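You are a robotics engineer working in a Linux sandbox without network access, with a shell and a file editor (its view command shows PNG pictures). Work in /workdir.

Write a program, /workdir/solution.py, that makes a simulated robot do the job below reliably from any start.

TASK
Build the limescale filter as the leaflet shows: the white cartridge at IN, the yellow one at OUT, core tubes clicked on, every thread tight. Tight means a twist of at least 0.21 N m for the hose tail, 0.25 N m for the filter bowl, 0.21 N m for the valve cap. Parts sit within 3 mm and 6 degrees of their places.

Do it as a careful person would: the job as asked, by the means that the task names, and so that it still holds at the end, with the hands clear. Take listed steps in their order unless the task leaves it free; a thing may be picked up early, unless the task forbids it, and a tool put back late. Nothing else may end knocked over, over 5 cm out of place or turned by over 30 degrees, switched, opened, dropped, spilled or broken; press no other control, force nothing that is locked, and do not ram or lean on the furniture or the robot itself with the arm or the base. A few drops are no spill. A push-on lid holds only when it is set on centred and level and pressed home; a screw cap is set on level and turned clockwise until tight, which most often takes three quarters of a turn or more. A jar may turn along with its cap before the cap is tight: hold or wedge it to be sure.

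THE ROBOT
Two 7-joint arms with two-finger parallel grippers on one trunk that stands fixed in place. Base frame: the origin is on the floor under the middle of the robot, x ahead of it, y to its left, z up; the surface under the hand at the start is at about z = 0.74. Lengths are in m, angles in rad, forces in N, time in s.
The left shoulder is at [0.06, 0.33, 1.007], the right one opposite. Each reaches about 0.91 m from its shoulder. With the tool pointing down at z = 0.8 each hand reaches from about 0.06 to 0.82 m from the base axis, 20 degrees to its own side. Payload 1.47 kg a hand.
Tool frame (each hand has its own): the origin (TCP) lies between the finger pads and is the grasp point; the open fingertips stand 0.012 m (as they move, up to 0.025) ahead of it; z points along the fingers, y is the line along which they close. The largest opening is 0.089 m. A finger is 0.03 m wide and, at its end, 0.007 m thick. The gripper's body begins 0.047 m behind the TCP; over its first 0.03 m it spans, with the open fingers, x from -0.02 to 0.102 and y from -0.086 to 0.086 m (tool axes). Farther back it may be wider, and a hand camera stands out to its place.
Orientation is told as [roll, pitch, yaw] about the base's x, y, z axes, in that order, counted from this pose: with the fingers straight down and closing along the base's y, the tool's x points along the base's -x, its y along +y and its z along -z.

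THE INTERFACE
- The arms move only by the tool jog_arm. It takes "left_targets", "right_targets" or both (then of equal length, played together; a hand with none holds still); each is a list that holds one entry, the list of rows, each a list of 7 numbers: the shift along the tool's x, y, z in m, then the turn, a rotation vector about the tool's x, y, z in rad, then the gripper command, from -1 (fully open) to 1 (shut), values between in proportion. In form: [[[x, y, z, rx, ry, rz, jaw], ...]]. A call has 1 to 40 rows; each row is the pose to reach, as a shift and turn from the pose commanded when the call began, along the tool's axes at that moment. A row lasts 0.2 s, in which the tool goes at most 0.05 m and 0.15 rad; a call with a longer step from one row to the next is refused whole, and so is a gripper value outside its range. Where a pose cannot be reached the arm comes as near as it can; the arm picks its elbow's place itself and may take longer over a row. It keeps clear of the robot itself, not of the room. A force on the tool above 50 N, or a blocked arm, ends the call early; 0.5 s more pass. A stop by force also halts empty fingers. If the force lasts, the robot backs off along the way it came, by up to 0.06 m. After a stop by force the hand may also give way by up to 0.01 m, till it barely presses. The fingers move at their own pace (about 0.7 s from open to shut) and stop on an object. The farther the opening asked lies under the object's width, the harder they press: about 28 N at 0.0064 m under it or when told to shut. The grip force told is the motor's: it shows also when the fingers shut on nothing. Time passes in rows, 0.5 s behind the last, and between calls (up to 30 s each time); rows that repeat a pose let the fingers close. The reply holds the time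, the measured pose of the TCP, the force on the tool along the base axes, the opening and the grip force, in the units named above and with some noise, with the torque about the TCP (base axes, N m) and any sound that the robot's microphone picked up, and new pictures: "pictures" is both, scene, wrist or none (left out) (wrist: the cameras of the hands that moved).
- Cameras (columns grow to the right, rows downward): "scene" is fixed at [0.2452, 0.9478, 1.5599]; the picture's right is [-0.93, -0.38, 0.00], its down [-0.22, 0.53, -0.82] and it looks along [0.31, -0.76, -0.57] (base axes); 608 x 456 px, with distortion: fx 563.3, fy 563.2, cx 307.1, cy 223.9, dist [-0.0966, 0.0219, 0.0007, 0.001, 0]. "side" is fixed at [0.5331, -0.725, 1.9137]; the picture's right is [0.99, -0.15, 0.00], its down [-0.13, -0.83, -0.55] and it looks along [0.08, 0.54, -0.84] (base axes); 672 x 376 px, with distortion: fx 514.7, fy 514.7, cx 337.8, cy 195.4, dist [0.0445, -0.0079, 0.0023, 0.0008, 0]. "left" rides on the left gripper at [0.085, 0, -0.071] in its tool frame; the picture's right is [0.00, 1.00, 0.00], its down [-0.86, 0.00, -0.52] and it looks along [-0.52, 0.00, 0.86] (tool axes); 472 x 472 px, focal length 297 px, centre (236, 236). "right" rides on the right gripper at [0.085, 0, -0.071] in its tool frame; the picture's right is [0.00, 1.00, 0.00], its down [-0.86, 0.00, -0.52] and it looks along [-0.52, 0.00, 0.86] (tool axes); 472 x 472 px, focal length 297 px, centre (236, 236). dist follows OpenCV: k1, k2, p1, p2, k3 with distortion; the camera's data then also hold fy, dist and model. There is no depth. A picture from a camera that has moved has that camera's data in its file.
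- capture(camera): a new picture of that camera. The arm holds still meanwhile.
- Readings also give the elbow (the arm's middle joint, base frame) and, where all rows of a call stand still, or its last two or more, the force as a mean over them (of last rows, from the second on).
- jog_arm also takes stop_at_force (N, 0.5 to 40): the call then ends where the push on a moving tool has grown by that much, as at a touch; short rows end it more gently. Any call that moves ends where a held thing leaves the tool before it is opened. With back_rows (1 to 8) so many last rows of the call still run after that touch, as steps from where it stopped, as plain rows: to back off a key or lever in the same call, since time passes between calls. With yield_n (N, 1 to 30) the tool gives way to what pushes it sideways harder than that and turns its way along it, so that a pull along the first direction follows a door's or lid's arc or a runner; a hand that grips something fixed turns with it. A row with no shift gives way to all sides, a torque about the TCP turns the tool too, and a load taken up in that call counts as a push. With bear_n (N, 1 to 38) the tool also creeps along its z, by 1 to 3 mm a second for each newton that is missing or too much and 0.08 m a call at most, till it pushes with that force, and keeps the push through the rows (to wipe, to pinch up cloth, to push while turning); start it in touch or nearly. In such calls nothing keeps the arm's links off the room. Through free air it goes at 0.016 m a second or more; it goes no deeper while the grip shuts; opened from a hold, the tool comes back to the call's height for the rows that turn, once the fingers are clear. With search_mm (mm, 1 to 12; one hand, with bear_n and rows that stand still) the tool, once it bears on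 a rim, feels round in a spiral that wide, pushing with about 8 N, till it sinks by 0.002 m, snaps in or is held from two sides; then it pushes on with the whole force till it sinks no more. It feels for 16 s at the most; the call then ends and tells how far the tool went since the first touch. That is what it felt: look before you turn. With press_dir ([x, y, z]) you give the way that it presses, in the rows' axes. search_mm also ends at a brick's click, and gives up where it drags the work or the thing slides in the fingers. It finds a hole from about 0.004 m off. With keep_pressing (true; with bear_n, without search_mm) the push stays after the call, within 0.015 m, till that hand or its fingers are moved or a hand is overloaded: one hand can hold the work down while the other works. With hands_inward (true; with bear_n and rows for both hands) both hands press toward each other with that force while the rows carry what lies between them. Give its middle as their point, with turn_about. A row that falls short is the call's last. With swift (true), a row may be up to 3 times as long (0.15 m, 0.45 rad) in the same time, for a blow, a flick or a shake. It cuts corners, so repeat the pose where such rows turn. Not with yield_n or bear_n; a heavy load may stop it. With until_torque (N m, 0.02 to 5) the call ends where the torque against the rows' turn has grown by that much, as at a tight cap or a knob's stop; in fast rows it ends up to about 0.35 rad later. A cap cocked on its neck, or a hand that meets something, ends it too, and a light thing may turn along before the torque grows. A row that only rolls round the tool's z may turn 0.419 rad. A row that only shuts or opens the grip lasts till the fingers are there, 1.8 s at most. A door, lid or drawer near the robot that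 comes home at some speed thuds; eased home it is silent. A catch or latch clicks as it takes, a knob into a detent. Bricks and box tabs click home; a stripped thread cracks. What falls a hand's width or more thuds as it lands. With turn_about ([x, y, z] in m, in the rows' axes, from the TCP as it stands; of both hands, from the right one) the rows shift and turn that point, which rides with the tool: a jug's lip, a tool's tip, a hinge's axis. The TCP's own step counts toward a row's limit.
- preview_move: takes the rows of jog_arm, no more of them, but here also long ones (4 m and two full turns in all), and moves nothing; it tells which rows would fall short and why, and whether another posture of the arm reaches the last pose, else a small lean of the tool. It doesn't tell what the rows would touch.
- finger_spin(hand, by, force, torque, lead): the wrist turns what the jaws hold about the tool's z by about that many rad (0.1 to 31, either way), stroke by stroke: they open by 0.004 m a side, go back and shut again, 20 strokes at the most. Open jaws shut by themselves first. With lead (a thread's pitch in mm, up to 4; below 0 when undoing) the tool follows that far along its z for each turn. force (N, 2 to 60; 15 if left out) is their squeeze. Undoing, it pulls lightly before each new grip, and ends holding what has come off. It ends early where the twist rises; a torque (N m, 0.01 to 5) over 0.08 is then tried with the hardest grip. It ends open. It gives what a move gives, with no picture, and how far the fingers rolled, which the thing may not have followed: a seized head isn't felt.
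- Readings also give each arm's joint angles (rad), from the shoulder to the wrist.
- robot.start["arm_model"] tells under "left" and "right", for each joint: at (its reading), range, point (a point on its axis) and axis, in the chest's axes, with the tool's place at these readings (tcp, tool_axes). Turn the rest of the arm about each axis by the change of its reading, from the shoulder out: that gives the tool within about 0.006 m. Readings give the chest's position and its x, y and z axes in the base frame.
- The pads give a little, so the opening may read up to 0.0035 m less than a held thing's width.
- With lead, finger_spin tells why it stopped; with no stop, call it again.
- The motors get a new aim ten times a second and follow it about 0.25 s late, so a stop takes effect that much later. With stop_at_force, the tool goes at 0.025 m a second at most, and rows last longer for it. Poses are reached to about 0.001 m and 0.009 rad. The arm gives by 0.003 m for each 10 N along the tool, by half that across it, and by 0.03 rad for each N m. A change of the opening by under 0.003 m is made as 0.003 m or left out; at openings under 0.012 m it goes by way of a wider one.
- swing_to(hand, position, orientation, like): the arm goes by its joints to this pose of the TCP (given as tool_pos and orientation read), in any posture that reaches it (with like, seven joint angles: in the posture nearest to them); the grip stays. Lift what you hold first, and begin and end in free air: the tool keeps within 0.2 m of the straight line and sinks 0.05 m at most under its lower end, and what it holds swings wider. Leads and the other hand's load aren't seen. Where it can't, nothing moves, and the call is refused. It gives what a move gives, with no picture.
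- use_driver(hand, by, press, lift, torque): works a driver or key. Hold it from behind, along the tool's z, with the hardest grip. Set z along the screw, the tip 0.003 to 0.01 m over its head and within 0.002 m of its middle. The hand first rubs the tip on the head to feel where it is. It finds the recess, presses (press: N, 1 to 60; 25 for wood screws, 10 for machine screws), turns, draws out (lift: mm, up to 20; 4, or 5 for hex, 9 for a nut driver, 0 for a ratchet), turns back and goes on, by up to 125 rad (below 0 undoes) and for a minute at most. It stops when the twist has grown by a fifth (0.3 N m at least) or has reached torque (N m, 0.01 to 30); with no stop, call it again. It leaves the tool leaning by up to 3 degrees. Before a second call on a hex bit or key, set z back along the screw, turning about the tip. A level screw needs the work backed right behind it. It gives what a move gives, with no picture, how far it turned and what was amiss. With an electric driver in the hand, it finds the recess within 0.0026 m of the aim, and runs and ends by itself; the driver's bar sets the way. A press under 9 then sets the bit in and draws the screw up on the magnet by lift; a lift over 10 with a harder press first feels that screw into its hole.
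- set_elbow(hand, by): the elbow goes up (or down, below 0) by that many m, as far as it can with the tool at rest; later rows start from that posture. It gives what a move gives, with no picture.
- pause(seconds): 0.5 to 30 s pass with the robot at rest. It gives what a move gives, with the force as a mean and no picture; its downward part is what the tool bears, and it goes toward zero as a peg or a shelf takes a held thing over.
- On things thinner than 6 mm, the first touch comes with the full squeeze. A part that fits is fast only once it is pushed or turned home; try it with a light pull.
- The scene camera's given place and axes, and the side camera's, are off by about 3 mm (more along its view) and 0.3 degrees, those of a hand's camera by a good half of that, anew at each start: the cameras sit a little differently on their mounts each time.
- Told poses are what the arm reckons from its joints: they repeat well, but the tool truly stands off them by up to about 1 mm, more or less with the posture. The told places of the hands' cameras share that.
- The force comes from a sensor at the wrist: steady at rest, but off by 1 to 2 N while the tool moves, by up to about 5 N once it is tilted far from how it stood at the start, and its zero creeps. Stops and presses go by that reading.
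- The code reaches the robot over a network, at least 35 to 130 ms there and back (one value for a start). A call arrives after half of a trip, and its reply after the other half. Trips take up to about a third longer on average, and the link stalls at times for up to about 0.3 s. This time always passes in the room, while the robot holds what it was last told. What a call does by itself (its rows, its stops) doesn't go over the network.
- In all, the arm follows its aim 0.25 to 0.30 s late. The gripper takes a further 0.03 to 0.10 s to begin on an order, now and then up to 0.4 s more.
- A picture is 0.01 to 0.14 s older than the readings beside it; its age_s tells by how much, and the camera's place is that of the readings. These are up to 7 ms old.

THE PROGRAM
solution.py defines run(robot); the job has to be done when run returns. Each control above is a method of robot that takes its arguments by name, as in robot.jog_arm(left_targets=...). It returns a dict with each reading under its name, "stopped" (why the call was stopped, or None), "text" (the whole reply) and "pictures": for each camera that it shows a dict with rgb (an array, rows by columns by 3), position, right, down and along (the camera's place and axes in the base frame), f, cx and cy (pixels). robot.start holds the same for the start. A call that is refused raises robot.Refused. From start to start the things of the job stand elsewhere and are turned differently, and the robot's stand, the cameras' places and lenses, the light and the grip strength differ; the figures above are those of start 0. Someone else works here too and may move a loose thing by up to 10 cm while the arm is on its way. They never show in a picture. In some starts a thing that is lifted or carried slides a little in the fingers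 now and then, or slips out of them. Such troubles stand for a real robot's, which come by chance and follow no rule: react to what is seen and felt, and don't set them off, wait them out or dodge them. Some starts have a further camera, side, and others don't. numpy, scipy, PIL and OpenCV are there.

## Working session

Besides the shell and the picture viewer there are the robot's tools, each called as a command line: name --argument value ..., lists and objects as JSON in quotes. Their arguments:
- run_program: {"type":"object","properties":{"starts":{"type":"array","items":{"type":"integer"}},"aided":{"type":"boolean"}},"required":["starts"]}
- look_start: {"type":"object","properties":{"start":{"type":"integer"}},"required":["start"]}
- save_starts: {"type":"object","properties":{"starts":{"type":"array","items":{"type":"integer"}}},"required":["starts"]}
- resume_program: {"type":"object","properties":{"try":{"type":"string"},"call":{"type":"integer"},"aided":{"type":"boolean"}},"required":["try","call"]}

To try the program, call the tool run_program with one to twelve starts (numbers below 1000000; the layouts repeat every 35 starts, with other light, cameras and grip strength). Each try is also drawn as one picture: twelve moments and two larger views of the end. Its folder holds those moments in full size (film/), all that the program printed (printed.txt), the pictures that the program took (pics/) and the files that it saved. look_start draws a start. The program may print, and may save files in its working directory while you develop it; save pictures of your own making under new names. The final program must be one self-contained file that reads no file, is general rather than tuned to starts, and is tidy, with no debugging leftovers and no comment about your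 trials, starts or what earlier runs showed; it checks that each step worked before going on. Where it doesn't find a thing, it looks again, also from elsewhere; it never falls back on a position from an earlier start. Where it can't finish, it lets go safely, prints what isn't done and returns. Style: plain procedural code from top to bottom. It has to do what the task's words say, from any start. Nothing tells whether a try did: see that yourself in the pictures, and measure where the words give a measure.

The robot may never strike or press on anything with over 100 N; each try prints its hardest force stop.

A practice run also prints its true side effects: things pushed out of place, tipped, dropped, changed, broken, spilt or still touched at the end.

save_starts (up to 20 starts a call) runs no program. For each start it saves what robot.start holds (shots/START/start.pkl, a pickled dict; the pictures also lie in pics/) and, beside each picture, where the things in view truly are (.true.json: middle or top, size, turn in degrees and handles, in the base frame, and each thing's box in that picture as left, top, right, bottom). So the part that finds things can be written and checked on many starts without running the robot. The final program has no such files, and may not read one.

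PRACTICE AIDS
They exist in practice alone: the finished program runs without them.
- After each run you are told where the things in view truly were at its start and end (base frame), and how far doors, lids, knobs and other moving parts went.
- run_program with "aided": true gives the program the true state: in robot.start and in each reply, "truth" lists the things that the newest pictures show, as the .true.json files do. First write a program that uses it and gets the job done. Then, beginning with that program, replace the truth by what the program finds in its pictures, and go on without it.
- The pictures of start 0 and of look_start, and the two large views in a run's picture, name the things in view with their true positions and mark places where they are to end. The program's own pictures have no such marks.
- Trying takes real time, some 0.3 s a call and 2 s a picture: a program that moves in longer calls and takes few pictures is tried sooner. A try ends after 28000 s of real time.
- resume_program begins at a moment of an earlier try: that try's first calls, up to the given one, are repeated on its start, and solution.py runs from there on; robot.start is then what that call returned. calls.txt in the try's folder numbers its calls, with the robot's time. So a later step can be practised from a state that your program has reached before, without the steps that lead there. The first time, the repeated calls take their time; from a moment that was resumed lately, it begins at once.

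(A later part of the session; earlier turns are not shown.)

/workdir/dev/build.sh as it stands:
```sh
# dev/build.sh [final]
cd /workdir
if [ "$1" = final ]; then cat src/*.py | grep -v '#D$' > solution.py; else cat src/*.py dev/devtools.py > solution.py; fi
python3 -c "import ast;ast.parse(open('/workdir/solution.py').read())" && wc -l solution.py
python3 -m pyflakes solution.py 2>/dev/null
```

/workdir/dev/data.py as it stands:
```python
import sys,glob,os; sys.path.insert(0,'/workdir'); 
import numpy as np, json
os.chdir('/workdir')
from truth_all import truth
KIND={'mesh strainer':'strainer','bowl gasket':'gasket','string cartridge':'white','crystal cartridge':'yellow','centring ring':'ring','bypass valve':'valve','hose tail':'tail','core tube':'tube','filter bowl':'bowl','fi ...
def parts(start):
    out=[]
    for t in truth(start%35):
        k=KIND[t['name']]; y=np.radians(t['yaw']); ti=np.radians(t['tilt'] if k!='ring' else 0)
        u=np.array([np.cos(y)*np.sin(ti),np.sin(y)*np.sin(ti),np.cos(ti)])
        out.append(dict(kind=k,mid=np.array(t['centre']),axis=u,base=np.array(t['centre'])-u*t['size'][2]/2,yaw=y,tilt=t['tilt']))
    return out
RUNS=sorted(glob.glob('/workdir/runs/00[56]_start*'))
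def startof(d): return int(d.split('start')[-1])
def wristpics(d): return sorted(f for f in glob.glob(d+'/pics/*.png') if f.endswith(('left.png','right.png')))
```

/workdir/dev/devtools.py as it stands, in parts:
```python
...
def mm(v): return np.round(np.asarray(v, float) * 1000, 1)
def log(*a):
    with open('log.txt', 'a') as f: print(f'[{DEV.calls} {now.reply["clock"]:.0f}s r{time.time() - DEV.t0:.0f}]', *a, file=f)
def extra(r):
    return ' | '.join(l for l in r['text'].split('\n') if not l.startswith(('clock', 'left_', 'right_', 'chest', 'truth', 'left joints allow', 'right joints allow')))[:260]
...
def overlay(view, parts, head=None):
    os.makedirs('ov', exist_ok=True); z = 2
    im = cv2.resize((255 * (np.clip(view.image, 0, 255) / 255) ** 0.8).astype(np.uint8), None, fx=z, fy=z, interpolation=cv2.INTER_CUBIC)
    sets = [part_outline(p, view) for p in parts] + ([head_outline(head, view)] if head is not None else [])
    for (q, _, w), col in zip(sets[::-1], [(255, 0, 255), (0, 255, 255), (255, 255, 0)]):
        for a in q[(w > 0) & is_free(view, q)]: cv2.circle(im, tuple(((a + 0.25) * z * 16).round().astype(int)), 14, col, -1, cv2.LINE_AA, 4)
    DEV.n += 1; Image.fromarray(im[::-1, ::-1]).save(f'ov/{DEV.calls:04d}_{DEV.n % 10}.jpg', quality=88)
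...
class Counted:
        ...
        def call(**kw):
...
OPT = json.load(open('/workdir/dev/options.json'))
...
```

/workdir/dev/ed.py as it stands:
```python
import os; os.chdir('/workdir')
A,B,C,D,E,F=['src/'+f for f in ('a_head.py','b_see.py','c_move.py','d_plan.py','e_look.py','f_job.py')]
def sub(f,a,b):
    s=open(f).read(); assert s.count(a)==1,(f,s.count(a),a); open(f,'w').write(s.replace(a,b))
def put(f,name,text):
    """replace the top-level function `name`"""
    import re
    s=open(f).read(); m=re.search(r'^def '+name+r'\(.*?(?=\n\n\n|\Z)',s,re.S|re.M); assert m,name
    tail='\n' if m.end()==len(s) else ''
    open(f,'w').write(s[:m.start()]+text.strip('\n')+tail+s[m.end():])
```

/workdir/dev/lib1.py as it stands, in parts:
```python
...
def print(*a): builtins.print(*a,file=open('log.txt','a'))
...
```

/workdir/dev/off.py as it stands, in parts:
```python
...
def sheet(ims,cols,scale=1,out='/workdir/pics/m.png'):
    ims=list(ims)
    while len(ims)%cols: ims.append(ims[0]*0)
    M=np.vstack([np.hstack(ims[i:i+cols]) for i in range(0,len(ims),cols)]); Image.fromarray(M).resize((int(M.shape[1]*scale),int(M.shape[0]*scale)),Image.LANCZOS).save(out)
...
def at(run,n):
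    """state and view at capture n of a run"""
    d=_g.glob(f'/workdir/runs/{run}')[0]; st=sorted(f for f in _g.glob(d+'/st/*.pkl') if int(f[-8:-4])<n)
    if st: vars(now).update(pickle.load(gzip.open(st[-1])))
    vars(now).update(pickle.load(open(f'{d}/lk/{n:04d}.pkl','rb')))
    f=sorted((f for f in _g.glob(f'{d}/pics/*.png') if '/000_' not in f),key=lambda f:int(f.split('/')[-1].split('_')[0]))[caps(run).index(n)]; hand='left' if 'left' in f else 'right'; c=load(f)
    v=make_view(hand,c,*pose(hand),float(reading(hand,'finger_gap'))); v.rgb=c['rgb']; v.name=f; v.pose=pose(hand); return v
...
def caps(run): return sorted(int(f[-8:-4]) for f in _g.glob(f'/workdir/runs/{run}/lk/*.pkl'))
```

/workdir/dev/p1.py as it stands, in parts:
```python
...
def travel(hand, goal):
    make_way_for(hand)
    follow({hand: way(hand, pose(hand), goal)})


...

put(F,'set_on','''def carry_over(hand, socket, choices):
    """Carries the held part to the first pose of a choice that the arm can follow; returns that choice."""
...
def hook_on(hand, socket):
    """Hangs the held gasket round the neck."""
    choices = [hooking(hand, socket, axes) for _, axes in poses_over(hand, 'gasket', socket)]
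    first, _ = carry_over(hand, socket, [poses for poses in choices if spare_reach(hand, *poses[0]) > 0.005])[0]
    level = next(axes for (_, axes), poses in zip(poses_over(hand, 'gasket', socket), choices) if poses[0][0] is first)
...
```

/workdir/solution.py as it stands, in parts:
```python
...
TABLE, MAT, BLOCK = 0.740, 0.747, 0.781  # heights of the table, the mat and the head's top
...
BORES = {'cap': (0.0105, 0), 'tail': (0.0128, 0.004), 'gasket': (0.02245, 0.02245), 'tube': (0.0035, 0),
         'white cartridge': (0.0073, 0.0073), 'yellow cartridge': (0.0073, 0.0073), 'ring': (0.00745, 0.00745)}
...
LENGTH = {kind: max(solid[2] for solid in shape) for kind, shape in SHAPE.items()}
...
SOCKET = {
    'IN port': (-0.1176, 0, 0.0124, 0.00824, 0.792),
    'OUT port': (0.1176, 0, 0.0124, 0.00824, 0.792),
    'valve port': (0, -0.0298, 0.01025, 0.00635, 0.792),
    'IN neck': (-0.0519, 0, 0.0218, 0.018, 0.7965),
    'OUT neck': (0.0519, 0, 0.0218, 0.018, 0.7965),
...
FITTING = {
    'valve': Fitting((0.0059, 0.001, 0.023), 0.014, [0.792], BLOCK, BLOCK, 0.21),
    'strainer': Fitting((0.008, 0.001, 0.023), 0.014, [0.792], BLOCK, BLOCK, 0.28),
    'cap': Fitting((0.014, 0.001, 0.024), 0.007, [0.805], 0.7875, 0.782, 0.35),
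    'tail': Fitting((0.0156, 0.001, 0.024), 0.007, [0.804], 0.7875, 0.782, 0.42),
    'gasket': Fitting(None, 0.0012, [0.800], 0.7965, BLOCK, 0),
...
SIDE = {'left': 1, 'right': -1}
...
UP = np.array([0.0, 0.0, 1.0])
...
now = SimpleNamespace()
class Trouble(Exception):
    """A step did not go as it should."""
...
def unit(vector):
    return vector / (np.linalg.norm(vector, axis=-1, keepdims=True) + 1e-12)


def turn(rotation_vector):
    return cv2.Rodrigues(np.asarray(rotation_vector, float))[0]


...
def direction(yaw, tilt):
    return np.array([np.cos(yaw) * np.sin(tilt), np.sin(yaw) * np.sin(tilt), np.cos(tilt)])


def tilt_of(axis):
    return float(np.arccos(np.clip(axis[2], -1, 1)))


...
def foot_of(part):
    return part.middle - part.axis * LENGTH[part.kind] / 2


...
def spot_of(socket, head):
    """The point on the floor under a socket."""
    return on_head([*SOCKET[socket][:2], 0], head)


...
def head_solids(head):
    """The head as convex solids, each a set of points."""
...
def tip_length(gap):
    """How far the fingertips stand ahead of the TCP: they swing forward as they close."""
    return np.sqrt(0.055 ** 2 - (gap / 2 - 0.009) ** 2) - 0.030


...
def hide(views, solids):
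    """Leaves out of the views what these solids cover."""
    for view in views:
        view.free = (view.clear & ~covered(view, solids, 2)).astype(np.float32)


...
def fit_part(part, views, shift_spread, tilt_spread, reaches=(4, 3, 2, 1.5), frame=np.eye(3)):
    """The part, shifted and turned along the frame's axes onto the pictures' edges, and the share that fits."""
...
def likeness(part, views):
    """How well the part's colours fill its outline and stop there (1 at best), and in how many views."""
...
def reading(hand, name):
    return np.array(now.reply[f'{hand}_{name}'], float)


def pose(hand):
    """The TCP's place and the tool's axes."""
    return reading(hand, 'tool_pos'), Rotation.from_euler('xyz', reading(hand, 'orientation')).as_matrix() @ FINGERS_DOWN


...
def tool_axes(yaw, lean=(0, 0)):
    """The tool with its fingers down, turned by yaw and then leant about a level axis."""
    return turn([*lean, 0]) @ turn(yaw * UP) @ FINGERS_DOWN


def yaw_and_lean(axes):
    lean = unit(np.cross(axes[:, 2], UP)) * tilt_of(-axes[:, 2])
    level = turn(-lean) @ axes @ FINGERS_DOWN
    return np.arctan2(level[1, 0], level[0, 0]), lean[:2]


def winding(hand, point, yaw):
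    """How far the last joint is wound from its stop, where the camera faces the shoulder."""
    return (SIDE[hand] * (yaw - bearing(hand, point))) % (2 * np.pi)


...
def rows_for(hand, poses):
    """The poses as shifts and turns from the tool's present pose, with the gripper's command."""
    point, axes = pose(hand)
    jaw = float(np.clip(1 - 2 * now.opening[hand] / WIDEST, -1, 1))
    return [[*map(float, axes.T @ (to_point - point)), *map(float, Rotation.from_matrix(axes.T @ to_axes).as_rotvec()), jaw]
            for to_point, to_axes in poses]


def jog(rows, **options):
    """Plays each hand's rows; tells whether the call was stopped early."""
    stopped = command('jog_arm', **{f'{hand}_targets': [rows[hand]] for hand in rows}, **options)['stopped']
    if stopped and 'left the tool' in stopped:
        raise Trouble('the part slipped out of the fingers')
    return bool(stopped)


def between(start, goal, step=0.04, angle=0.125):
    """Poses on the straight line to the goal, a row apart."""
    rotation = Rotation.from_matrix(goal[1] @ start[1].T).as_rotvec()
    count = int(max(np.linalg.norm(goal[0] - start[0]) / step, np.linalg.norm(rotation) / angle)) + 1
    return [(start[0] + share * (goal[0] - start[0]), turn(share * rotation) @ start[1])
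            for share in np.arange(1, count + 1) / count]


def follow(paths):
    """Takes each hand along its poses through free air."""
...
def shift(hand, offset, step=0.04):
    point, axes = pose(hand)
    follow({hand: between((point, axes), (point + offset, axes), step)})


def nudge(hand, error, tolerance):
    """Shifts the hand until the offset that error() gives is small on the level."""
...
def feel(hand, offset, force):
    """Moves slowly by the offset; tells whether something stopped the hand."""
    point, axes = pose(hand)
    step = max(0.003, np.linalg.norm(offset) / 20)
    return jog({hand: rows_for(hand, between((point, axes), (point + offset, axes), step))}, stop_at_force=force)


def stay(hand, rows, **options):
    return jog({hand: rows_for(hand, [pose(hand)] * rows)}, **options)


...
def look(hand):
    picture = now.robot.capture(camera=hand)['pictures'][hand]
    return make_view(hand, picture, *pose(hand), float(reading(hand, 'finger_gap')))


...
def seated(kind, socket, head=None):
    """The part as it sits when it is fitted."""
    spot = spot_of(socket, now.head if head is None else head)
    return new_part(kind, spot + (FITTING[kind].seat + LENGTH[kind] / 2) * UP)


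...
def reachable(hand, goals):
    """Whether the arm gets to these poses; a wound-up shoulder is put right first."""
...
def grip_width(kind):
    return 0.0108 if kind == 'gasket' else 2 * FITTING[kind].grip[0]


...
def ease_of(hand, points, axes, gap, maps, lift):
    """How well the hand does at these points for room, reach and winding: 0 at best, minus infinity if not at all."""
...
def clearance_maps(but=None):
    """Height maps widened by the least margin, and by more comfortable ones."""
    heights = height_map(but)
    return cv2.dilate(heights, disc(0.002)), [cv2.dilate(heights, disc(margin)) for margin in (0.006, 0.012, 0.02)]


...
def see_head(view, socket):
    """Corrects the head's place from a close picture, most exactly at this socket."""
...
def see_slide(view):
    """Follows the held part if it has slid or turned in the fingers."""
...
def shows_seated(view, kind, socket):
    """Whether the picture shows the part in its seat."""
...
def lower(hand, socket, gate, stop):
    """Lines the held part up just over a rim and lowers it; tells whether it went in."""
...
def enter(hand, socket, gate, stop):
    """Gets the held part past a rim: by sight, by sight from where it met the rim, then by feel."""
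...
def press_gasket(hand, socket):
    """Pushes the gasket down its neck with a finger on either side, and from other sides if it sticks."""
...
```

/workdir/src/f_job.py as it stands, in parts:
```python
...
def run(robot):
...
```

```bash
cd /workdir/dev; python3 - <<'E'
s=open('p1.py').read(); s=s[:s.index("put(F,'set_on'")]
s+=r"""
put(D,'poses_over','''def descent(hand, socket, axes):
    \"\"\"The poses by which the hand, turned like this, brings its part down on the socket.

    A gasket's free side is dipped behind the neck first, and then its held side is swung down over the rim.
    \"\"\"
    held, (_, _, radius, _, rim) = now.held[hand], SOCKET[socket]
    if held.kind != 'gasket':
        point, fitting = seated(held.kind, socket).middle - axes @ held.middle, FITTING[held.kind]
        return [(point + (fitting.gates[0] + 0.012 - fitting.seat) * UP, axes), (point, axes)]
    level = turn(np.cross(axes @ held.axis, UP)) @ axes
    free = unit(level @ (held.middle * [1, 1, 0]) * [1, 1, 0])
    edge, poses = foot_of(held) + BORES['gasket'][0] * free @ level, []
    for tilt, out, depth in (0.2, 0.007, -0.008), (0.2, 0.007, 0.0032), (0.2, -0.0005, 0.0032), (0.05, -0.0005, 0.0028):
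        axes = turn(tilt * np.cross(UP, free)) @ level
        poses.append((spot_of(socket, now.head) + (radius + out) * free + (rim - depth) * UP - axes @ edge, axes))
    return poses


def turns_over(hand, socket):
    \"\"\"The ways to turn the hand for fitting its part, the best first.\"\"\"
    kind, maps, found = now.held[hand].kind, clearance_maps(), []
    for yaw in np.arange(32) * np.pi / 16:
        poses = descent(hand, socket, tool_axes(yaw))
        merit = min(ease_of(hand, point + (0.006 if kind == 'gasket' else 0.001) * UP, axes, grip_width(kind) + 0.01, maps, 0.007)
                    for point, axes in (poses[0], poses[-1]))
        roll = abs(winding(hand, poses[0][0], yaw) - np.pi - reading(hand, 'joint angles')[6])
        found += [(merit - 0.05 * roll, tool_axes(yaw))] * bool(np.isfinite(merit))
    return [axes for _, axes in sorted(found, key=lambda option: -option[0])]
''')
put(F,'set_on','''def hook_on(hand, poses):
    \"\"\"Hangs the held gasket round its neck.\"\"\"
    follow({hand: between(pose(hand), poses[0])})
    nudge(hand, lambda: poses[0][0] - pose(hand)[0], 0.001)
    follow({hand: [step for start, goal in zip(poses, poses[1:]) for step in between(start, goal, 0.003, 0.04)]})
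    log('   hooked', mm((poses[-1][0] - pose(hand)[0]) @ pose(hand)[1]), reading(hand, 'contact_force') @ pose(hand)[1])  #D
    feel(hand, -0.004 * UP, 2)
    log('   hooked', mm((poses[-1][0] - pose(hand)[0]) @ pose(hand)[1]), reading(hand, 'contact_force') @ pose(hand)[1])  #D


def set_on(hand, kind, socket):
    \"\"\"Carries the held part over the socket and lowers it until it rests there.\"\"\"
    fitting = FITTING[kind]
    axes = next((axes for axes in turns_over(hand, socket)[:8] if reachable(hand, descent(hand, socket, axes))), None)
    if axes is None:
        raise Trouble(f'the {hand} hand has no way to the {socket}')
    travel(hand, descent(hand, socket, axes)[0])
    view = look(hand)
    see_slide(view)
    if tilt_of(-now.held[hand].axis) > (0.06 if kind != 'gasket' else 0.3):
        raise Trouble(f'the {kind} has turned in the fingers')
    see_head(view, socket)
    if kind == 'gasket':
        if opt('straight'): return straight_on(hand, socket, axes)  #D
        return hook_on(hand, descent(hand, socket, axes))
    for gate, stop in zip(fitting.gates, [gate + 0.0065 for gate in fitting.gates[1:]] + [fitting.stop]):
        if gate != fitting.gates[0]:
            see_head(look(hand), socket)
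        enter(hand, socket, gate, stop)
''')
put(F,'press_gasket','''def press_gasket(hand, socket):
    \"\"\"Pushes the gasket down its neck with a finger on either side, and rubs it to the middle if it lies on the rim.\"\"\"
    opening = 2 * SOCKET[socket][2] + 0.0034
    tips = tip_length(opening)
    yaw, _ = yaw_and_lean(pose(hand)[1])
    for roll in np.array([0, 1.4, 0.7]) * -SIDE[hand] * np.sign(reading(hand, 'joint angles')[6]):
        shift(hand, (0.822 + tips - pose(hand)[0][2]) * UP)
        now.opening[hand] = opening
        follow({hand: between(pose(hand), (spot_of(socket, now.head) + (0.818 + tips) * UP, tool_axes(yaw + roll)))})
        view = look(hand)
        see_head(view, socket)
        shows_seated(view, 'gasket', socket)  #D
        nudge(hand, lambda: spot_of(socket, now.head) + (0.818 + tips) * UP - pose(hand)[0], 0.0006)
        feel(hand, -0.037 * UP, 4)
        log('   gasket tips', mm(pose(hand)[0][2] - tips), reading(hand, 'finger_gap'), now.reply['stopped'] is not None)  #D
        if pose(hand)[0][2] - tips > BLOCK + 0.012:
            if opt('fix') == 'search':
                stay(hand, 2, bear_n=4, search_mm=2.5)
            else:
                point, axes = pose(hand)
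                spiral = [(point + 0.00011 * row * direction(0.7 * row, np.pi / 2), axes) for row in range(28)]
                jog({hand: rows_for(hand, spiral + [(point, axes)])}, bear_n=opt('bear', 2))
            log('   rubbed', mm(pose(hand)[0] - tips * UP - spot_of(socket, now.head)), reading(hand, 'contact_force'), extra(now.reply))  #D
            feel(hand, min(BLOCK + tips - pose(hand)[0][2], -0.002) * UP, 4)
            log('   gasket tips', mm(pose(hand)[0][2] - tips), reading(hand, 'finger_gap'), now.reply['stopped'] is not None)  #D
        if pose(hand)[0][2] - tips < BLOCK + LENGTH['gasket'] + 0.002:
            return
    raise Trouble(f'the gasket does not go down the {socket}')
''')
put(E,'shows_seated','''def shows_seated(view, kind, socket):
    \"\"\"Whether the picture shows the part in its seat.\"\"\"
    hide([view], head_solids(now.head)[2:] if kind == 'gasket' else [])
    part = seated(kind, socket)
    seen, share = fit_part(part, [view], [0.0005, 0.0005, 0.002], [0.005] * 3)
    log('   seated', kind, mm(seen.middle - part.middle), round(share, 2), np.round(likeness(seen, [view]), 2)); overlay(view, [seen])  #D
    return True
''')
sub('dev/devtools.py',"def begin_dev():",'''def opt(name, default=None):
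    return OPT.get('by', {}).get(os.getcwd().split('start')[-1], {}).get(name, OPT.get(name, default))
def straight_on(hand, socket, axes):
    follow({hand: between(pose(hand), (spot_of(socket, now.head) + 0.812 * UP - axes @ now.held[hand].middle, axes))})
    lower(hand, socket, 0.800, 0.7965)
def begin_dev():''')
sub('dev/devtools.py',"if kind == 'gasket' and 'miss' in OPT:","if kind == 'gasket' and opt('miss'):")
sub('dev/devtools.py',"d = OPT['miss'] *","d = opt('miss') *")
"""
open('p1.py','w').write(s)
E
python3 p1.py && cd .. && sh dev/build.sh && python3 -m pyflakes solution.py 2>/dev/null | head; grep -n "def preview\|def outstretched\|def untwist\|poses_over\|untwist(" src/*.py
cat > dev/options.json <<'E'
{"troubles":2,"real":700,"only":["gasket"],"miss":0.0012,
 "by":{"56":{"straight":1,"fix":"search","miss":0.0015},"81":{"straight":1,"fix":"own","miss":0.0015}}}
E
```

```text
1911 solution.py
```

run_program --starts '[56,59,73,81]'

```text
start 56: the program ran to its end; ended at 173 s after 99 calls; force stops 0; side effects: none; picture: runs/021_start56/film.png
truly, at the start (base frame, m): filter head middle [0.639, 0.112, 0.772], turned 84.0 degrees; mesh strainer middle [0.41, 0.037, 0.751], turned -55.0 degrees; bowl gasket middle [0.64, 0.382, 0.757], turned -90.0 degrees; string cartridge middle [0.67, -0.139, 0.779], turned 122.0 degrees; centring ring middle [0.497, 0.35, 0.753], turned 73.0 degrees; mesh strainer middle [0.428, 0.098, 0.751], turned -144.0 degrees; bowl gasket middle [0.64, -0.218, 0.757], turned -90.0 degrees; crystal cartridge middle [0.602, 0.307, 0.779], turned 7.0 degrees; centring ring middle [0.533, -0.284, 0.751], turned 25.0 degrees; bypass valve middle [0.507, 0.151, 0.759], turned 32.0 degrees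; hose tail middle [0.467, 0.001, 0.756], turned -89.0 degrees; core tube middle [0.555, 0.297, 0.784], turned -90.0 degrees; filter bowl middle [0.715, 0.317, 0.786], turned -90.0 degrees; hose tail middle [0.517, -0.068, 0.763], turned -97.0 degrees; core tube middle [0.555, -0.133, 0.784], turned -90.0 degrees; filter bowl middle [0.741, -0.13, 0.774], turned 93.0 degrees
truly, at the end (base frame, m): filter head middle [0.638, 0.112, 0.772], turned 84.0 degrees; mesh strainer middle [0.41, 0.037, 0.751], turned -55.0 degrees; bowl gasket middle [0.639, 0.164, 0.783], turned -142.0 degrees; string cartridge middle [0.67, -0.139, 0.779], turned 122.0 degrees; centring ring middle [0.497, 0.35, 0.753], turned 73.0 degrees; mesh strainer middle [0.428, 0.098, 0.751], turned -144.0 degrees; bowl gasket middle [0.628, 0.059, 0.794], turned -47.0 degrees; crystal cartridge middle [0.602, 0.307, 0.779], turned 7.0 degrees; centring ring middle [0.533, -0.286, 0.751], turned 24.0 degrees; bypass valve middle [0.507, 0.151, 0.759], turned 32.0 degrees; hose tail middle [0.467, 0.001, 0.756], turned -89.0 degrees; core tube middle [0.555, 0.297, 0.784], turned -90.0 degrees; filter bowl middle [0.715, 0.317, 0.786], turned -90.0 degrees; hose tail middle [0.518, -0.068, 0.763], turned -9.0 degrees; core tube middle [0.555, -0.133, 0.784], turned -90.0 degrees; filter bowl middle [0.743, -0.13, 0.774], turned 22.0 degrees
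Not done: valve at the valve port, strainer at the IN port, strainer at the OUT port, cap at the valve port, tail at the IN port, tail at the OUT port, tube at the IN neck, tube at the OUT neck, white cartridge at the IN neck, yellow cartridge at the OUT neck, ring at the IN neck, ring at the OUT neck, bowl at the IN neck, bowl at the OUT neck.

start 59: the program ran to its end; ended at 236 s after 154 calls; force stops 0; side effects: none; picture: runs/021_start59/film.png
truly, at the start (base frame, m): filter head middle [0.736, 0.079, 0.772], turned 90.0 degrees; mesh strainer middle [0.561, 0.147, 0.758], turned -117.0 degrees; bowl gasket middle [0.69, 0.382, 0.757], turned -90.0 degrees; string cartridge middle [0.657, -0.13, 0.779], turned -131.0 degrees; centring ring middle [0.473, 0.372, 0.746], turned -137.0 degrees; mesh strainer middle [0.547, -0.021, 0.758], turned -138.0 degrees; bowl gasket middle [0.69, -0.218, 0.757], turned -90.0 degrees; crystal cartridge middle [0.662, 0.284, 0.779], turned 44.0 degrees; centring ring middle [0.592, -0.256, 0.753], turned 147.0 degrees; bypass valve middle [0.466, 0.161, 0.752], turned -12.0 degrees; hose tail middle [0.562, 0.211, 0.763], turned -177.0 degrees; core tube middle [0.605, 0.297, 0.784], turned -90.0 degrees; filter bowl middle [0.765, 0.317, 0.786], turned -90.0 degrees; hose tail middle [0.59, -0.058, 0.771], turned -90.0 degrees; core tube middle [0.605, -0.133, 0.784], turned -90.0 degrees; filter bowl middle [0.791, -0.164, 0.774], turned -142.0 degrees
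truly, at the end (base frame, m): filter head middle [0.698, 0.095, 0.772], turned 91.0 degrees; mesh strainer middle [0.561, 0.147, 0.758], turned -117.0 degrees; bowl gasket middle [0.693, 0.15, 0.795], turned -85.0 degrees; string cartridge middle [0.657, -0.13, 0.779], turned -131.0 degrees; centring ring middle [0.473, 0.372, 0.746], turned -137.0 degrees; mesh strainer middle [0.547, -0.021, 0.758], turned -138.0 degrees; bowl gasket middle [0.694, 0.042, 0.783], turned 14.0 degrees; crystal cartridge middle [0.662, 0.284, 0.779], turned 44.0 degrees; centring ring middle [0.592, -0.256, 0.753], turned 147.0 degrees; bypass valve middle [0.466, 0.161, 0.752], turned -12.0 degrees; hose tail middle [0.562, 0.205, 0.763], turned -87.0 degrees; core tube middle [0.605, 0.297, 0.784], turned -90.0 degrees; filter bowl middle [0.765, 0.317, 0.786], turned -90.0 degrees; hose tail middle [0.59, -0.058, 0.771], turned -90.0 degrees; core tube middle [0.605, -0.133, 0.784], turned -90.0 degrees; filter bowl middle [0.79, -0.163, 0.774], turned 147.0 degrees
Trouble: the part slipped out of the fingers.
Trouble: the gasket does not go down the OUT neck.

start 73: the program ran to its end; ended at 134 s after 83 calls; force stops 0; side effects: scale bowl1 on the floor; picture: runs/021_start73/film.png
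truly, at the start (base frame, m): filter head middle [0.651, -0.018, 0.772], turned -90.0 degrees; mesh strainer middle [0.531, -0.006, 0.758], turned 91.0 degrees; bowl gasket middle [0.64, 0.282, 0.757], turned -90.0 degrees; string cartridge middle [0.612, -0.242, 0.779], turned -178.0 degrees; centring ring middle [0.476, 0.278, 0.751], turned 118.0 degrees; mesh strainer middle [0.541, 0.093, 0.758], turned 4.0 degrees; bowl gasket middle [0.64, -0.318, 0.757], turned -90.0 degrees; crystal cartridge middle [0.634, 0.169, 0.779], turned -113.0 degrees; centring ring middle [0.434, -0.326, 0.746], turned -35.0 degrees; bypass valve middle [0.495, 0.042, 0.759], turned -23.0 degrees; hose tail middle [0.497, 0.081, 0.762], turned -12.0 degrees; core tube middle [0.555, 0.197, 0.784], turned -90.0 degrees; filter bowl middle [0.715, 0.217, 0.786], turned -90.0 degrees; hose tail middle [0.519, -0.132, 0.763], turned 25.0 degrees; core tube middle [0.555, -0.233, 0.784], turned -90.0 degrees; filter bowl middle [0.776, -0.243, 0.771], turned 49.0 degrees
truly, at the end (base frame, m): filter head middle [0.651, -0.018, 0.772], turned -90.0 degrees; mesh strainer middle [0.531, -0.006, 0.758], turned 91.0 degrees; bowl gasket middle [0.655, 0.033, 0.783], turned -134.0 degrees; string cartridge middle [0.612, -0.242, 0.779], turned -178.0 degrees; centring ring middle [0.475, 0.278, 0.751], turned 118.0 degrees; mesh strainer middle [0.541, 0.093, 0.758], turned 4.0 degrees; bowl gasket middle [0.655, -0.07, 0.783], turned -47.0 degrees; crystal cartridge middle [0.634, 0.169, 0.779], turned -113.0 degrees; centring ring middle [0.434, -0.326, 0.746], turned -35.0 degrees; bypass valve middle [0.495, 0.042, 0.759], turned -23.0 degrees; hose tail middle [0.497, 0.08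, 0.762], turned -27.0 degrees; core tube middle [0.555, 0.197, 0.784], turned -90.0 degrees; filter bowl middle [0.715, 0.217, 0.786], turned -90.0 degrees; hose tail middle [0.52, -0.133, 0.763], turned -64.0 degrees; core tube middle [0.555, -0.233, 0.784], turned -90.0 degrees; filter bowl middle [0.848, -0.44, 0.027], turned -174.0 degrees
Not done: valve at the valve port, strainer at the IN port, strainer at the OUT port, cap at the valve port, tail at the IN port, tail at the OUT port, tube at the IN neck, tube at the OUT neck, white cartridge at the IN neck, yellow cartridge at the OUT neck, ring at the IN neck, ring at the OUT neck, bowl at the IN neck, bowl at the OUT neck.

start 81: the program ran to its end; ended at 125 s after 81 calls; force stops 1, the hardest at 50 N; side effects: none; picture: runs/021_start81/film.png
truly, at the start (base frame, m): filter head middle [0.651, 0.082, 0.772], turned -90.0 degrees; mesh strainer middle [0.498, 0.04, 0.758], turned 152.0 degrees; bowl gasket middle [0.64, 0.382, 0.757], turned -90.0 degrees; string cartridge middle [0.62, -0.149, 0.779], turned 128.0 degrees; centring ring middle [0.411, 0.365, 0.746], turned 28.0 degrees; mesh strainer middle [0.51, -0.029, 0.758], turned 17.0 degrees; bowl gasket middle [0.64, -0.218, 0.757], turned -90.0 degrees; crystal cartridge middle [0.647, 0.318, 0.779], turned 0.0 degrees; centring ring middle [0.435, -0.208, 0.746], turned -172.0 degrees; bypass valve middle [0.495, 0.171, 0.759], turned -110.0 degrees; hose tail middle [0.542, 0.047, 0.763], turned 173.0 degrees; core tube middle [0.555, 0.297, 0.784], turned -90.0 degrees; filter bowl middle [0.711, 0.273, 0.774], turned 93.0 degrees; hose tail middle [0.509, -0.102, 0.763], turned -14.0 degrees; core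 tube middle [0.555, -0.133, 0.784], turned -90.0 degrees; filter bowl middle [0.727, -0.263, 0.774], turned -165.0 degrees
truly, at the end (base frame, m): filter head middle [0.651, 0.082, 0.772], turned -90.0 degrees; mesh strainer middle [0.498, 0.04, 0.758], turned 152.0 degrees; bowl gasket middle [0.655, 0.134, 0.783], turned -145.0 degrees; string cartridge middle [0.62, -0.149, 0.779], turned 128.0 degrees; centring ring middle [0.411, 0.365, 0.746], turned 28.0 degrees; mesh strainer middle [0.51, -0.029, 0.758], turned 17.0 degrees; bowl gasket middle [0.644, -0.216, 0.757], turned -98.0 degrees; crystal cartridge middle [0.647, 0.318, 0.779], turned 0.0 degrees; centring ring middle [0.435, -0.208, 0.746], turned -172.0 degrees; bypass valve middle [0.495, 0.171, 0.759], turned -110.0 degrees; hose tail middle [0.542, 0.042, 0.763], turned -96.0 degrees; core tube middle [0.555, 0.297, 0.784], turned -90.0 degrees; filter bowl middle [0.713, 0.273, 0.774], turned 22.0 degrees; hose tail middle [0.509, -0.104, 0.763], turned -104.0 degrees; core tube middle [0.555, -0.133, 0.784], turned -90.0 degrees; filter bowl middle [0.727, -0.261, 0.774], turned 123.0 degrees
Trouble: the part slipped out of the fingers.
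Trouble: the gasket was not between the fingers.
```

```bash
cd /workdir; cat dev/lg.sh; for s in 56 59 73 81; do echo == $s; grep -v "=====\|found\|again\|nudge\|slide\| head " runs/021_start$s/log.txt | cut -c1-230; done
```

```text
# dev/lg.sh NNN pattern [width]
for d in /workdir/runs/$1_*; do echo "#### $d"; grep -E "$2" $d/log.txt | cut -c1-${3:-200}; done
== 56
[1 1s r1]    elbow right [ 0.98 -0.19 -0.46  1.95 -0.09  1.37 -2.6 ] [ 0.98 -0.19 -0.46  1.95 -0.09  1.37 -2.6 ] right hand out of reach, approached as far as the arm can: row 1
[5 4s r8]    elbow right [ 1.02 -0.03 -0.44  1.98 -0.02  1.19 -2.83] [ 1.02 -0.03 -0.44  1.98 -0.02  1.19 -2.83] right hand out of reach, approached as far as the arm can: row 1
[9 8s r15]    elbow left [ 0.37 -0.3  -0.52  2.21 -0.16  1.2  -2.7 ] [ 0.37 -0.3  -0.52  2.21 -0.16  1.2  -2.7 ] left hand out of reach, approached as far as the arm can: row 1
[10 9s r17]    elbow right [ 0.76 -0.36 -0.64  2.23 -0.22  1.22 -2.65] [ 0.45 -0.31 -0.37  2.24 -0.12  1.2  -2.74] right hand out of reach, approached as far as the arm can: row 1
[23 27s r55] mount left [0.6356 0.1113 1.4654] 0.68 [ 0.6 -0.1 -0.6  2.1 -1.8 -1.3] sag -1.2
[30 43s r83] mount right [0.6342 0.1111 1.4664] 0.78 [ 0.8 -3.   1.4  1.1 -1.5 -0.1] sag -0.3
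[31 43s r115] grip gas(639.0,-218.6,756.9 m1.02) right merit 2.99 [ 637.2 -241.1  781. ] [3.06 0.   0.  ] [  0.  -22.6  24.1] [-0. -0. -1.]
[36 62s r135]    floor [-0.1 -0.1 -0.8] 0.5
[37 63s r139]    floor rise -0.2
[38 64s r143]    closed 0.0104 [-0.2  0.7 -0.4]
[39 64s r144]    held [ -0.1 -21.8  24. ] [-0.1  0.8  0. ] [ 0.001 -0.    -1.   ] 0.52
[40 66s r148] MISS [ 1.4 -0.4  0. ]
[48 74s r174]    lower gate 0.8 [ 0.1  0.2 -3.6] [ 0.2 -0.  -0.9] True [-0.3 -0.1  0.9] [-0.02  0.    0.02]
[53 78s r187]    seated gasket [-0.1 -0.1  1.2] 0.1 [0.13 0.26]
[57 83s r200]    gasket tips 800.9 0.0472 True
[58 100s r281]    rubbed [ -2.4  -2.4 800.1] [ 4.5 -3.7  4. ] the right tool went since the first touch: [-0.0021, -0.002, -0.0006]
[59 101s r287]    gasket tips 800.0 0.0476 True
[62 105s r295]    seated gasket [-0.3 -0.2  1.5] 0.32 [0.14 0.26]
[63 108s r302]    gasket tips 801.3 0.0468 True
[65 114s r332]    gasket tips 786.2 0.0468 True
[67 115s r336]    seated gasket [-0.2 -0.1  1.2] 0.35 [0.19 0.27]
[69 120s r347] grip gas(640.8,381.0,757.0 m0.98) left merit 2.59 [642.7 358.5 781.1] [-3.06 -0.   -0.  ] [  0.  -22.6  24.1] [-0. -0. -1.]
[74 129s r367]    floor [ 0.1 -0.1 -0.4] 0.2
[75 130s r370]    floor rise -0.2
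[76 132s r374]    closed 0.0104 [-0.3  0.4  0. ]
[77 132s r376]    held [  0.5 -22.   23.8] [ 0.2  0.6 -0. ] [ 0.002 -0.    -1.   ] 0.65
[78 132s r379] MISS [-1.3 -0.7  0. ]
[87 141s r408]    lower gate 0.8 [-0.   0.4 -3.5] [-0.3 -0.2 -0.7] True [ 0.2 -0.1  0.5] [-0.02 -0.01  0.01]
[92 145s r419]    seated gasket [-0.2  0.3  3.2] 0.58 [0.54 0.22]
[93 148s r425]    gasket tips 798.3 0.0472 True
[94 167s r496]    rubbed [  2.2  -2.1 785.1] [0.  0.7 3.5] the left tool went since the first touch: [0.0011, -0.0018, 0.0001]
[95 168s r500]    gasket tips 785.4 0.046 True
[97 169s r502]    seated gasket [-0.1  0.   0.3] 0.95 [0.7  0.28]
[99 173s r507] END real 507
== 59
[1 1s r2]    elbow right [ 1.45 -0.32 -0.89  2.09 -0.26  1.26 -2.47] [ 1.24 -0.26 -0.71  2.1  -0.18  1.24 -2.54] right hand out of reach, approached as far as the arm can: row 1
[5 4s r8]    elbow left [ 1.02 -0.23 -0.6   2.14 -0.14  1.19 -2.73] [ 1.02 -0.23 -0.59  2.15 -0.14  1.19 -2.73] left hand out of reach, approached as far as the arm can: row 1
[6 5s r9]    elbow right [ 1.31 -0.04 -0.72  1.98 -0.03  1.2  -2.82] [ 1.31 -0.04 -0.72  1.98 -0.03  1.2  -2.82] right hand out of reach, approached as far as the arm can: row 1
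[10 9s r17]    elbow left [ 0.71 -0.39 -0.81  2.2  -0.3   1.24 -2.59] [ 0.55 -0.34 -0.68  2.2  -0.22  1.22 -2.65] left hand out of reach, approached as far as the arm can: row 1
[11 10s r19]    elbow right [ 0.95 -0.43 -0.79  2.24 -0.32  1.23 -2.56] [ 0.87 -0.4  -0.72  2.24 -0.28  1.22 -2.6 ] right hand out of reach, approached as far as the arm can: row 1
[24 28s r58] mount left [0.731  0.0791 1.5661] 0.64 [-2.5 -1.2 -0.9  1.8  1.1 -0.5] sag 0.4
[31 45s r82] mount right [0.7321 0.0792 1.5678] 0.85 [-0.1 -1.2  2.9 -1.8  2.6 -1.9] sag -0.0
[39 76s r170] pulled left valve port [ 2.27 -0.18 -0.16] [-42.  18.   0.] [-39.1  16.9   0.7] None [ 6.  -2.2  0.1]
[44 83s r189] grip gas(690.6,-217.9,757.0 m0.98) right merit 3.00 [ 691.1 -240.5  781.1] [-3.12 -0.    0.  ] [  0.  -22.6  24.1] [-0. -0. -1.]
[49 92s r208]    floor [ 0.   0.3 -1.1] 0.3
[50 93s r209]    floor rise -0.3
[51 95s r211]    closed 0.0104 [ 0.1 -0.2  0.1]
[52 95s r213]    held [ -0.2 -24.   23.6] [ 0.1 -1.4 -0. ] [ 0.008  0.    -1.   ] 0.39
[54 96s r218] put [ 462.1 -210.9  765.6] [-1.18  0.01  0.  ]
[56 103s r238]    touched True [-0.1  0.6  0.3]
[62 110s r252] grip gas(441.4,-218.9,741.9) left merit 2.99 [ 440.1 -241.5  766. ] [ 3.08  0.   -0.  ] [  0.  -22.6  24.1] [-0. -0. -1.]
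[68 121s r272]    floor [ 0.1  0.  -0.1] 0.6
[69 122s r274]    floor rise -0.0
[70 123s r277]    closed 0.0104 [-0.1  0.1 -0.6]
[71 123s r279]    held [ -0.6 -22.7  24. ] [-0.6 -0.1  0. ] [ 0.006  0.004 -1.   ] 0.51
[72 124s r281] MISS [ 1.1 -0.4  0. ]
[77 132s r305]    hooked [-0.8  1.2  1.7] [ 1.49856441 -2.21590439 -0.39252063]
[78 133s r309]    hooked [-0.9  1.   0.8] [ 2.27855301 -1.8659464  -0.36937814]
[83 138s r322]    seated gasket [-0.1 -0.2 -0.8] 0.85 [0.71 0.29]
[88 144s r336]    gasket tips 785.2 0.0464 True
[90 146s r341]    seated gasket [ 0.  -0.3 -0.4] 0.82 [0.69 0.31]
[91 146s r342] grip gas(689.1,381.6,756.9 m0.85) left merit 3.00 [688.5 359.  781. ] [ 3.11 -0.    0.  ] [  0.  -22.6  24.1] [-0. -0. -1.]
[96 154s r364]    floor [-0.1  0.   0.2] 0.5
[97 155s r368]    floor rise -0.0
[98 156s r371]    closed 0.0104 [-0.4 -0.6 -0.5]
[99 156s r372]    held [ -1.3 -22.9  24. ] [-1.8 -0.3 -0. ] [ 0. -0. -1.] 0.32
[100 157s r375] MISS [ 1.1 -0.4  0. ]
[102 157s r377]    NOTE stopped in row 1 (left hand): the held thing left the tool; the commanded pose is now the measured one
[102 158s r377] TROUBLE the part slipped out of the fingers
[110 168s r398] grip gas(654.3,378.3,749.1 m0.82) left merit 2.58 [656.4 355.7 773.2] [-3.05  0.    0.  ] [  0.  -22.6  24.1] [-0. -0. -1.]
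[114 175s r412] grip gas(648.8,378.2,749.1 m0.82) left merit 2.72 [640.3 399.1 773.2] [-2.76 -0.    0.  ] [ 0.  22.6 24.1] [-0. -0. -1.]
[119 183s r428]    floor [ 0.1  0.  -0.8] 0.2
[120 184s r431]    floor rise -0.2
[121 185s r434]    closed 0.0108 [ 0.5 -0.2 -0.1]
[122 185s r435]    held [-0.4 21.9 24. ] [ 0.2 -0.7 -0. ] [ 0.     0.001 -1.   ] 0.18
[123 186s r438] MISS [-1.   0.6  0. ]
[128 193s r456]    hooked [-0.4  0.8  0.9] [ 0.2619553   0.09271341 -0.40346455]
[129 194s r459]    hooked [-0.5  0.8  0.9] [ 0.26145634  0.08009515 -0.70372249]
[134 199s r467]    seated gasket [-0.1  0.1  1. ] 0.36 [0.4  0.27]
[139 204s r478]    gasket tips 801.0 0.0468 True
[140 211s r502]    rubbed [5.000e-01 0.000e+00 7.979e+02] [0.2 0.1 0.5] 
[141 212s r506]    gasket tips 789.9 0.0464 True
[144 217s r513]    seated gasket [ 0.1  0.4 -2.2] 0.36 [0.56 0.37]
[146 220s r519]    gasket tips 801.6 0.0468 True
[147 226s r542]    rubbed [-5.000e-01  3.000e-01  8.013e+02] [0.2 0.3 0.7] 
[148 228s r547]    gasket tips 801.3 0.0468 True
[151 230s r554]    seated gasket [ 0.1 -0.  -0.3] 0.12 [0.39 0.31]
[154 236s r564]    gasket tips 787.0 0.0468 True
[154 236s r564] TROUBLE the gasket does not go down the OUT neck
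[154 236s r564] STOPPED by dev limit
[154 236s r564] END real 564
== 73
[1 1s r3]    elbow right [ 1.39 -0.58 -0.81  2.14 -0.42  1.44 -2.42] [ 0.77 -0.39 -0.36  2.16 -0.14  1.35 -2.68] right hand out of reach, approached as far as the arm can: row 1
[8 7s r16]    elbow left [ 0.36 -0.3  -0.52  2.21 -0.16  1.2  -2.7 ] [ 0.36 -0.3  -0.52  2.21 -0.16  1.2  -2.7 ] left hand out of reach, approached as far as the arm can: row 1
[9 8s r17]    elbow right [ 0.59 -0.33 -0.49  2.23 -0.17  1.21 -2.7 ] [ 0.59 -0.33 -0.49  2.23 -0.17  1.21 -2.7 ] right hand out of reach, approached as far as the arm can: row 1
[22 26s r55] mount left [ 0.6561 -0.0178  4.7106] 0.86 [-0.3 -0.3 -1.2  1.  -4.2  2.1] sag -0.4
[29 42s r81] mount right [ 0.654  -0.019   4.7113] 0.59 [-0.  -0.6  0.2  6.   0.8  1.8] sag 1.6
[31 62s r129] grip gas(641.4,281.9,756.7 m0.95) left merit 3.00 [640.5 259.4 780.8] [ 3.1 -0.  -0. ] [  0.  -22.6  24.1] [-0. -0. -1.]
[36 72s r149]    floor [ 0.  -0.1 -0.5] 0.8
[37 73s r153]    floor rise -0.2
[38 73s r156]    NOTE heard: thud
[38 74s r156]    closed 0.0104 [ 0.5  0.  -0.5]
[39 74s r158]    held [  0.2 -22.6  23.9] [ 0.7 -0.   0. ] [-0.002 -0.    -1.   ] 0.57
[40 75s r161] MISS [-1.   0.6  0. ]
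[45 82s r184]    hooked [ 0.4 -0.3  0.9] [-0.34431153 -0.14191014 -1.60975498]
[46 83s r189]    hooked [ 0.5 -0.4  0.9] [-0.06686386 -0.33095401 -0.51575059]
[51 88s r202]    seated gasket [-0.2 -0.3 -0.6] 1.0 [0.73 0.32]
[52 91s r207]    gasket tips 785.2 0.0468 True
[54 93s r213]    seated gasket [-0.2 -0.3 -0.5] 0.98 [0.72 0.31]
[56 98s r222] grip gas(639.2,-318.6,756.8 m0.84) right merit 2.98 [ 637.1 -341.2  780.8] [3.05 0.   0.  ] [  0.  -22.6  24.1] [-0. -0. -1.]
[58 102s r231]    near white cartridge 0.32 0.5
[62 108s r244]    floor [ 0.  -0.1 -2.2] -0.5
[63 109s r247]    floor rise -0.3
[64 110s r251]    closed 0.0104 [-0.4 -0.3  0.6]
[65 110s r253]    held [  0.5 -21.2  24. ] [0.1 1.4 0. ] [-0. -0. -1.] 0.58
[66 111s r255] MISS [0.8 0.9 0. ]
[71 118s r277]    hooked [-0.6  0.2  1.1] [ 0.27961159 -0.77856574 -1.44071258]
[72 119s r282]    hooked [-0.6  0.2  1. ] [ 0.06936472 -0.33838399 -0.3173087 ]
[77 123s r293]    seated gasket [-0.5  0.1 -1.7] 0.78 [0.72 0.3 ]
[79 128s r302]    gasket tips 783.6 0.0472 True
[81 129s r307]    seated gasket [-0.5  0.3 -1.8] 0.66 [0.73 0.34]
[83 134s r314] END real 314
== 81
[1 2s r2]    elbow right [ 1.4  -0.56 -0.8   2.08 -0.39  1.48 -2.43] [ 0.56 -0.35 -0.19  2.1  -0.07  1.39 -2.74] right hand out of reach, approached as far as the arm can: row 1
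[5 5s r9]    elbow left [ 0.92 -0.22 -0.5   2.14 -0.11  1.19 -2.75] [ 0.92 -0.22 -0.5   2.14 -0.11  1.19 -2.75] left hand out of reach, approached as far as the arm can: row 1
[9 8s r16]    elbow left [ 0.62 -0.36 -0.74  2.2  -0.25  1.22 -2.62] [ 0.39 -0.3  -0.54  2.21 -0.16  1.2  -2.7 ] left hand out of reach, approached as far as the arm can: row 1
[22 28s r53] mount left [0.6541 0.083  4.71  ] 0.86 [-1.2  0.7 -1.  -2.2  3.5 -2.5] sag -0.4
[29 44s r79] mount right [0.6564 0.0824 4.7132] 0.78 [ 2.  -0.   1.   3.4  1.6  0. ] sag -0.2
[31 63s r131] grip gas(639.6,383.0,756.9 m0.95) left merit 2.60 [639.5 405.6 781. ] [-3.14 -0.    0.  ] [ 0.  22.6 24.1] [-0. -0. -1.]
[36 72s r149]    floor [ 0.1 -0.1 -0.6] 0.7
[37 72s r152]    floor rise -0.2
[38 72s r159]    NOTE stopped in row 2 (left hand): the held thing left the tool; the commanded pose is now the measured one
[38 74s r159] TROUBLE the part slipped out of the fingers
[40 76s r164] grip gas(638.7,381.8,757.5 m0.95) left merit 2.59 [640.4 404.3 781.5] [3.07 0.   0.  ] [ 0.  22.6 24.1] [-0. -0. -1.]
[45 82s r179]    floor [ 0.2 -0.1 -0.7] -0.1
[46 83s r182]    floor rise -0.4
[47 84s r187]    closed 0.0104 [-0.2 -0.6  0.2]
[48 84s r189]    held [-1.6 21.7 24. ] [-1.8 -0.9  0. ] [ 0.002  0.003 -1.   ] 0.64
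[49 85s r192] MISS [-0.1 -1.5  0. ]
[56 93s r214]    lower gate 0.8 [-0.1 -0.1 -3.4] [-0.1 -0.1  0.2] True [0.  0.3 0.5] [-0.02 -0.03  0.  ]
[61 98s r226]    seated gasket [ 0.2  0.4 -0.6] 1.0 [0.7 0.3]
[66 105s r240]    gasket tips 785.4 0.0464 True
[68 106s r245]    seated gasket [ 0.4  0.2 -0.1] 0.97 [0.7 0.3]
[70 110s r252] grip gas(641.5,-217.4,756.9 m1.01) right merit 2.98 [ 643.5 -239.9  780.9] [-3.05  0.   -0.  ] [  0.  -22.6  24.1] [-0. -0. -1.]
[75 119s r271]    floor [ 0.3  0.1 -0.1] 0.7
[78 122s r277]    floor rise 0.8
[79 122s r281]    NOTE stops so far: 1, the hardest at 50 N | stopped in row 2 (right hand): the force on the tool passed its limit at 50 N (the readings are from after the stop); the commanded pose is now the measured one
[79 123s r281]    closed 0.0056 [-1.1 -0.  -2.9]
[81 125s r287] TROUBLE the gasket was not between the fingers
[81 125s r287] STOPPED by dev limit
[81 125s r287] END real 287
```

```bash
cd /workdir/dev; cat > sh.py <<'E'
"""sh.py out cols size run:call[:x0,y0,x1,y1] ... raw captures, upright, brightened"""
from off import *
cols,size=int(sys.argv[1]),int(sys.argv[2]); ims=[]
for a in sys.argv[3:]:
    run,ns,*bx=a.split(':')
    for n in ns.split(','):
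        d=_g.glob(f'/workdir/runs/{run}')[0]; cs=caps(run); n=min(cs,key=lambda c:abs(c-int(n)))
        f=sorted((f for f in _g.glob(f'{d}/pics/*.png') if '/000_' not in f),key=lambda f:int(f.split('/')[-1].split('_')[0]))[cs.index(n)]
        im=(255*(np.array(Image.open(f).convert('RGB'))/255.)**0.75).astype(np.uint8)[::-1,::-1]
        x0,y0,x1,y1=map(int,bx[0].split(',')) if bx else (86,40,386,340)
        im=cv2.resize(np.ascontiguousarray(im[y0:y1,x0:x1]),(size,size),interpolation=cv2.INTER_CUBIC)
        cv2.putText(im,f'{run[-8:]} {n}',(4,14),0,0.45,(255,255,0),1); ims.append(im)
sheet(ims,cols)
E
python3 -c "
from off import *
print(caps('021_start59'),caps('021_start81'),caps('021_start56'))"
python3 sh.py 4 380 021_start59:99,122,126,134,144,151 021_start81:33,42,72 021_start56:53,62,67
```

```text
[3, 4, 8, 9, 13, 14, 16, 17, 20, 22, 24, 27, 29, 31, 35, 42, 46, 52, 60, 65, 71, 75, 83, 90, 93, 99, 105, 107, 109, 113, 116, 122, 126, 134, 144, 151] [3, 4, 7, 8, 11, 12, 14, 15, 18, 20, 22, 25, 27, 29, 33, 42, 48, 52, 61, 68, 72] [3, 4, 7, 8, 12, 13, 15, 16, 19, 21, 23, 26, 28, 30, 33, 39, 43, 53, 62, 67, 71, 77, 81, 92, 97]Traceback (most recent call last):
  File "/workdir/dev/sh.py", line 7, in <module>
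    d=_g.glob(f'/workdir/runs/{run}')[0]; cs=caps(run); n=min(cs,key=lambda c:abs(c-int(n)))
      ^^
NameError: name '_g' is not defined
```

```bash
cd /workdir/dev; sed -i 's/^from off import \*/from off import *\nimport glob as _g/' sh.py; python3 sh.py 4 380 021_start59:99,122,126,134,144,151 021_start81:33,42,72 021_start56:53,62,67 && echo ok
```

```text
ok
```

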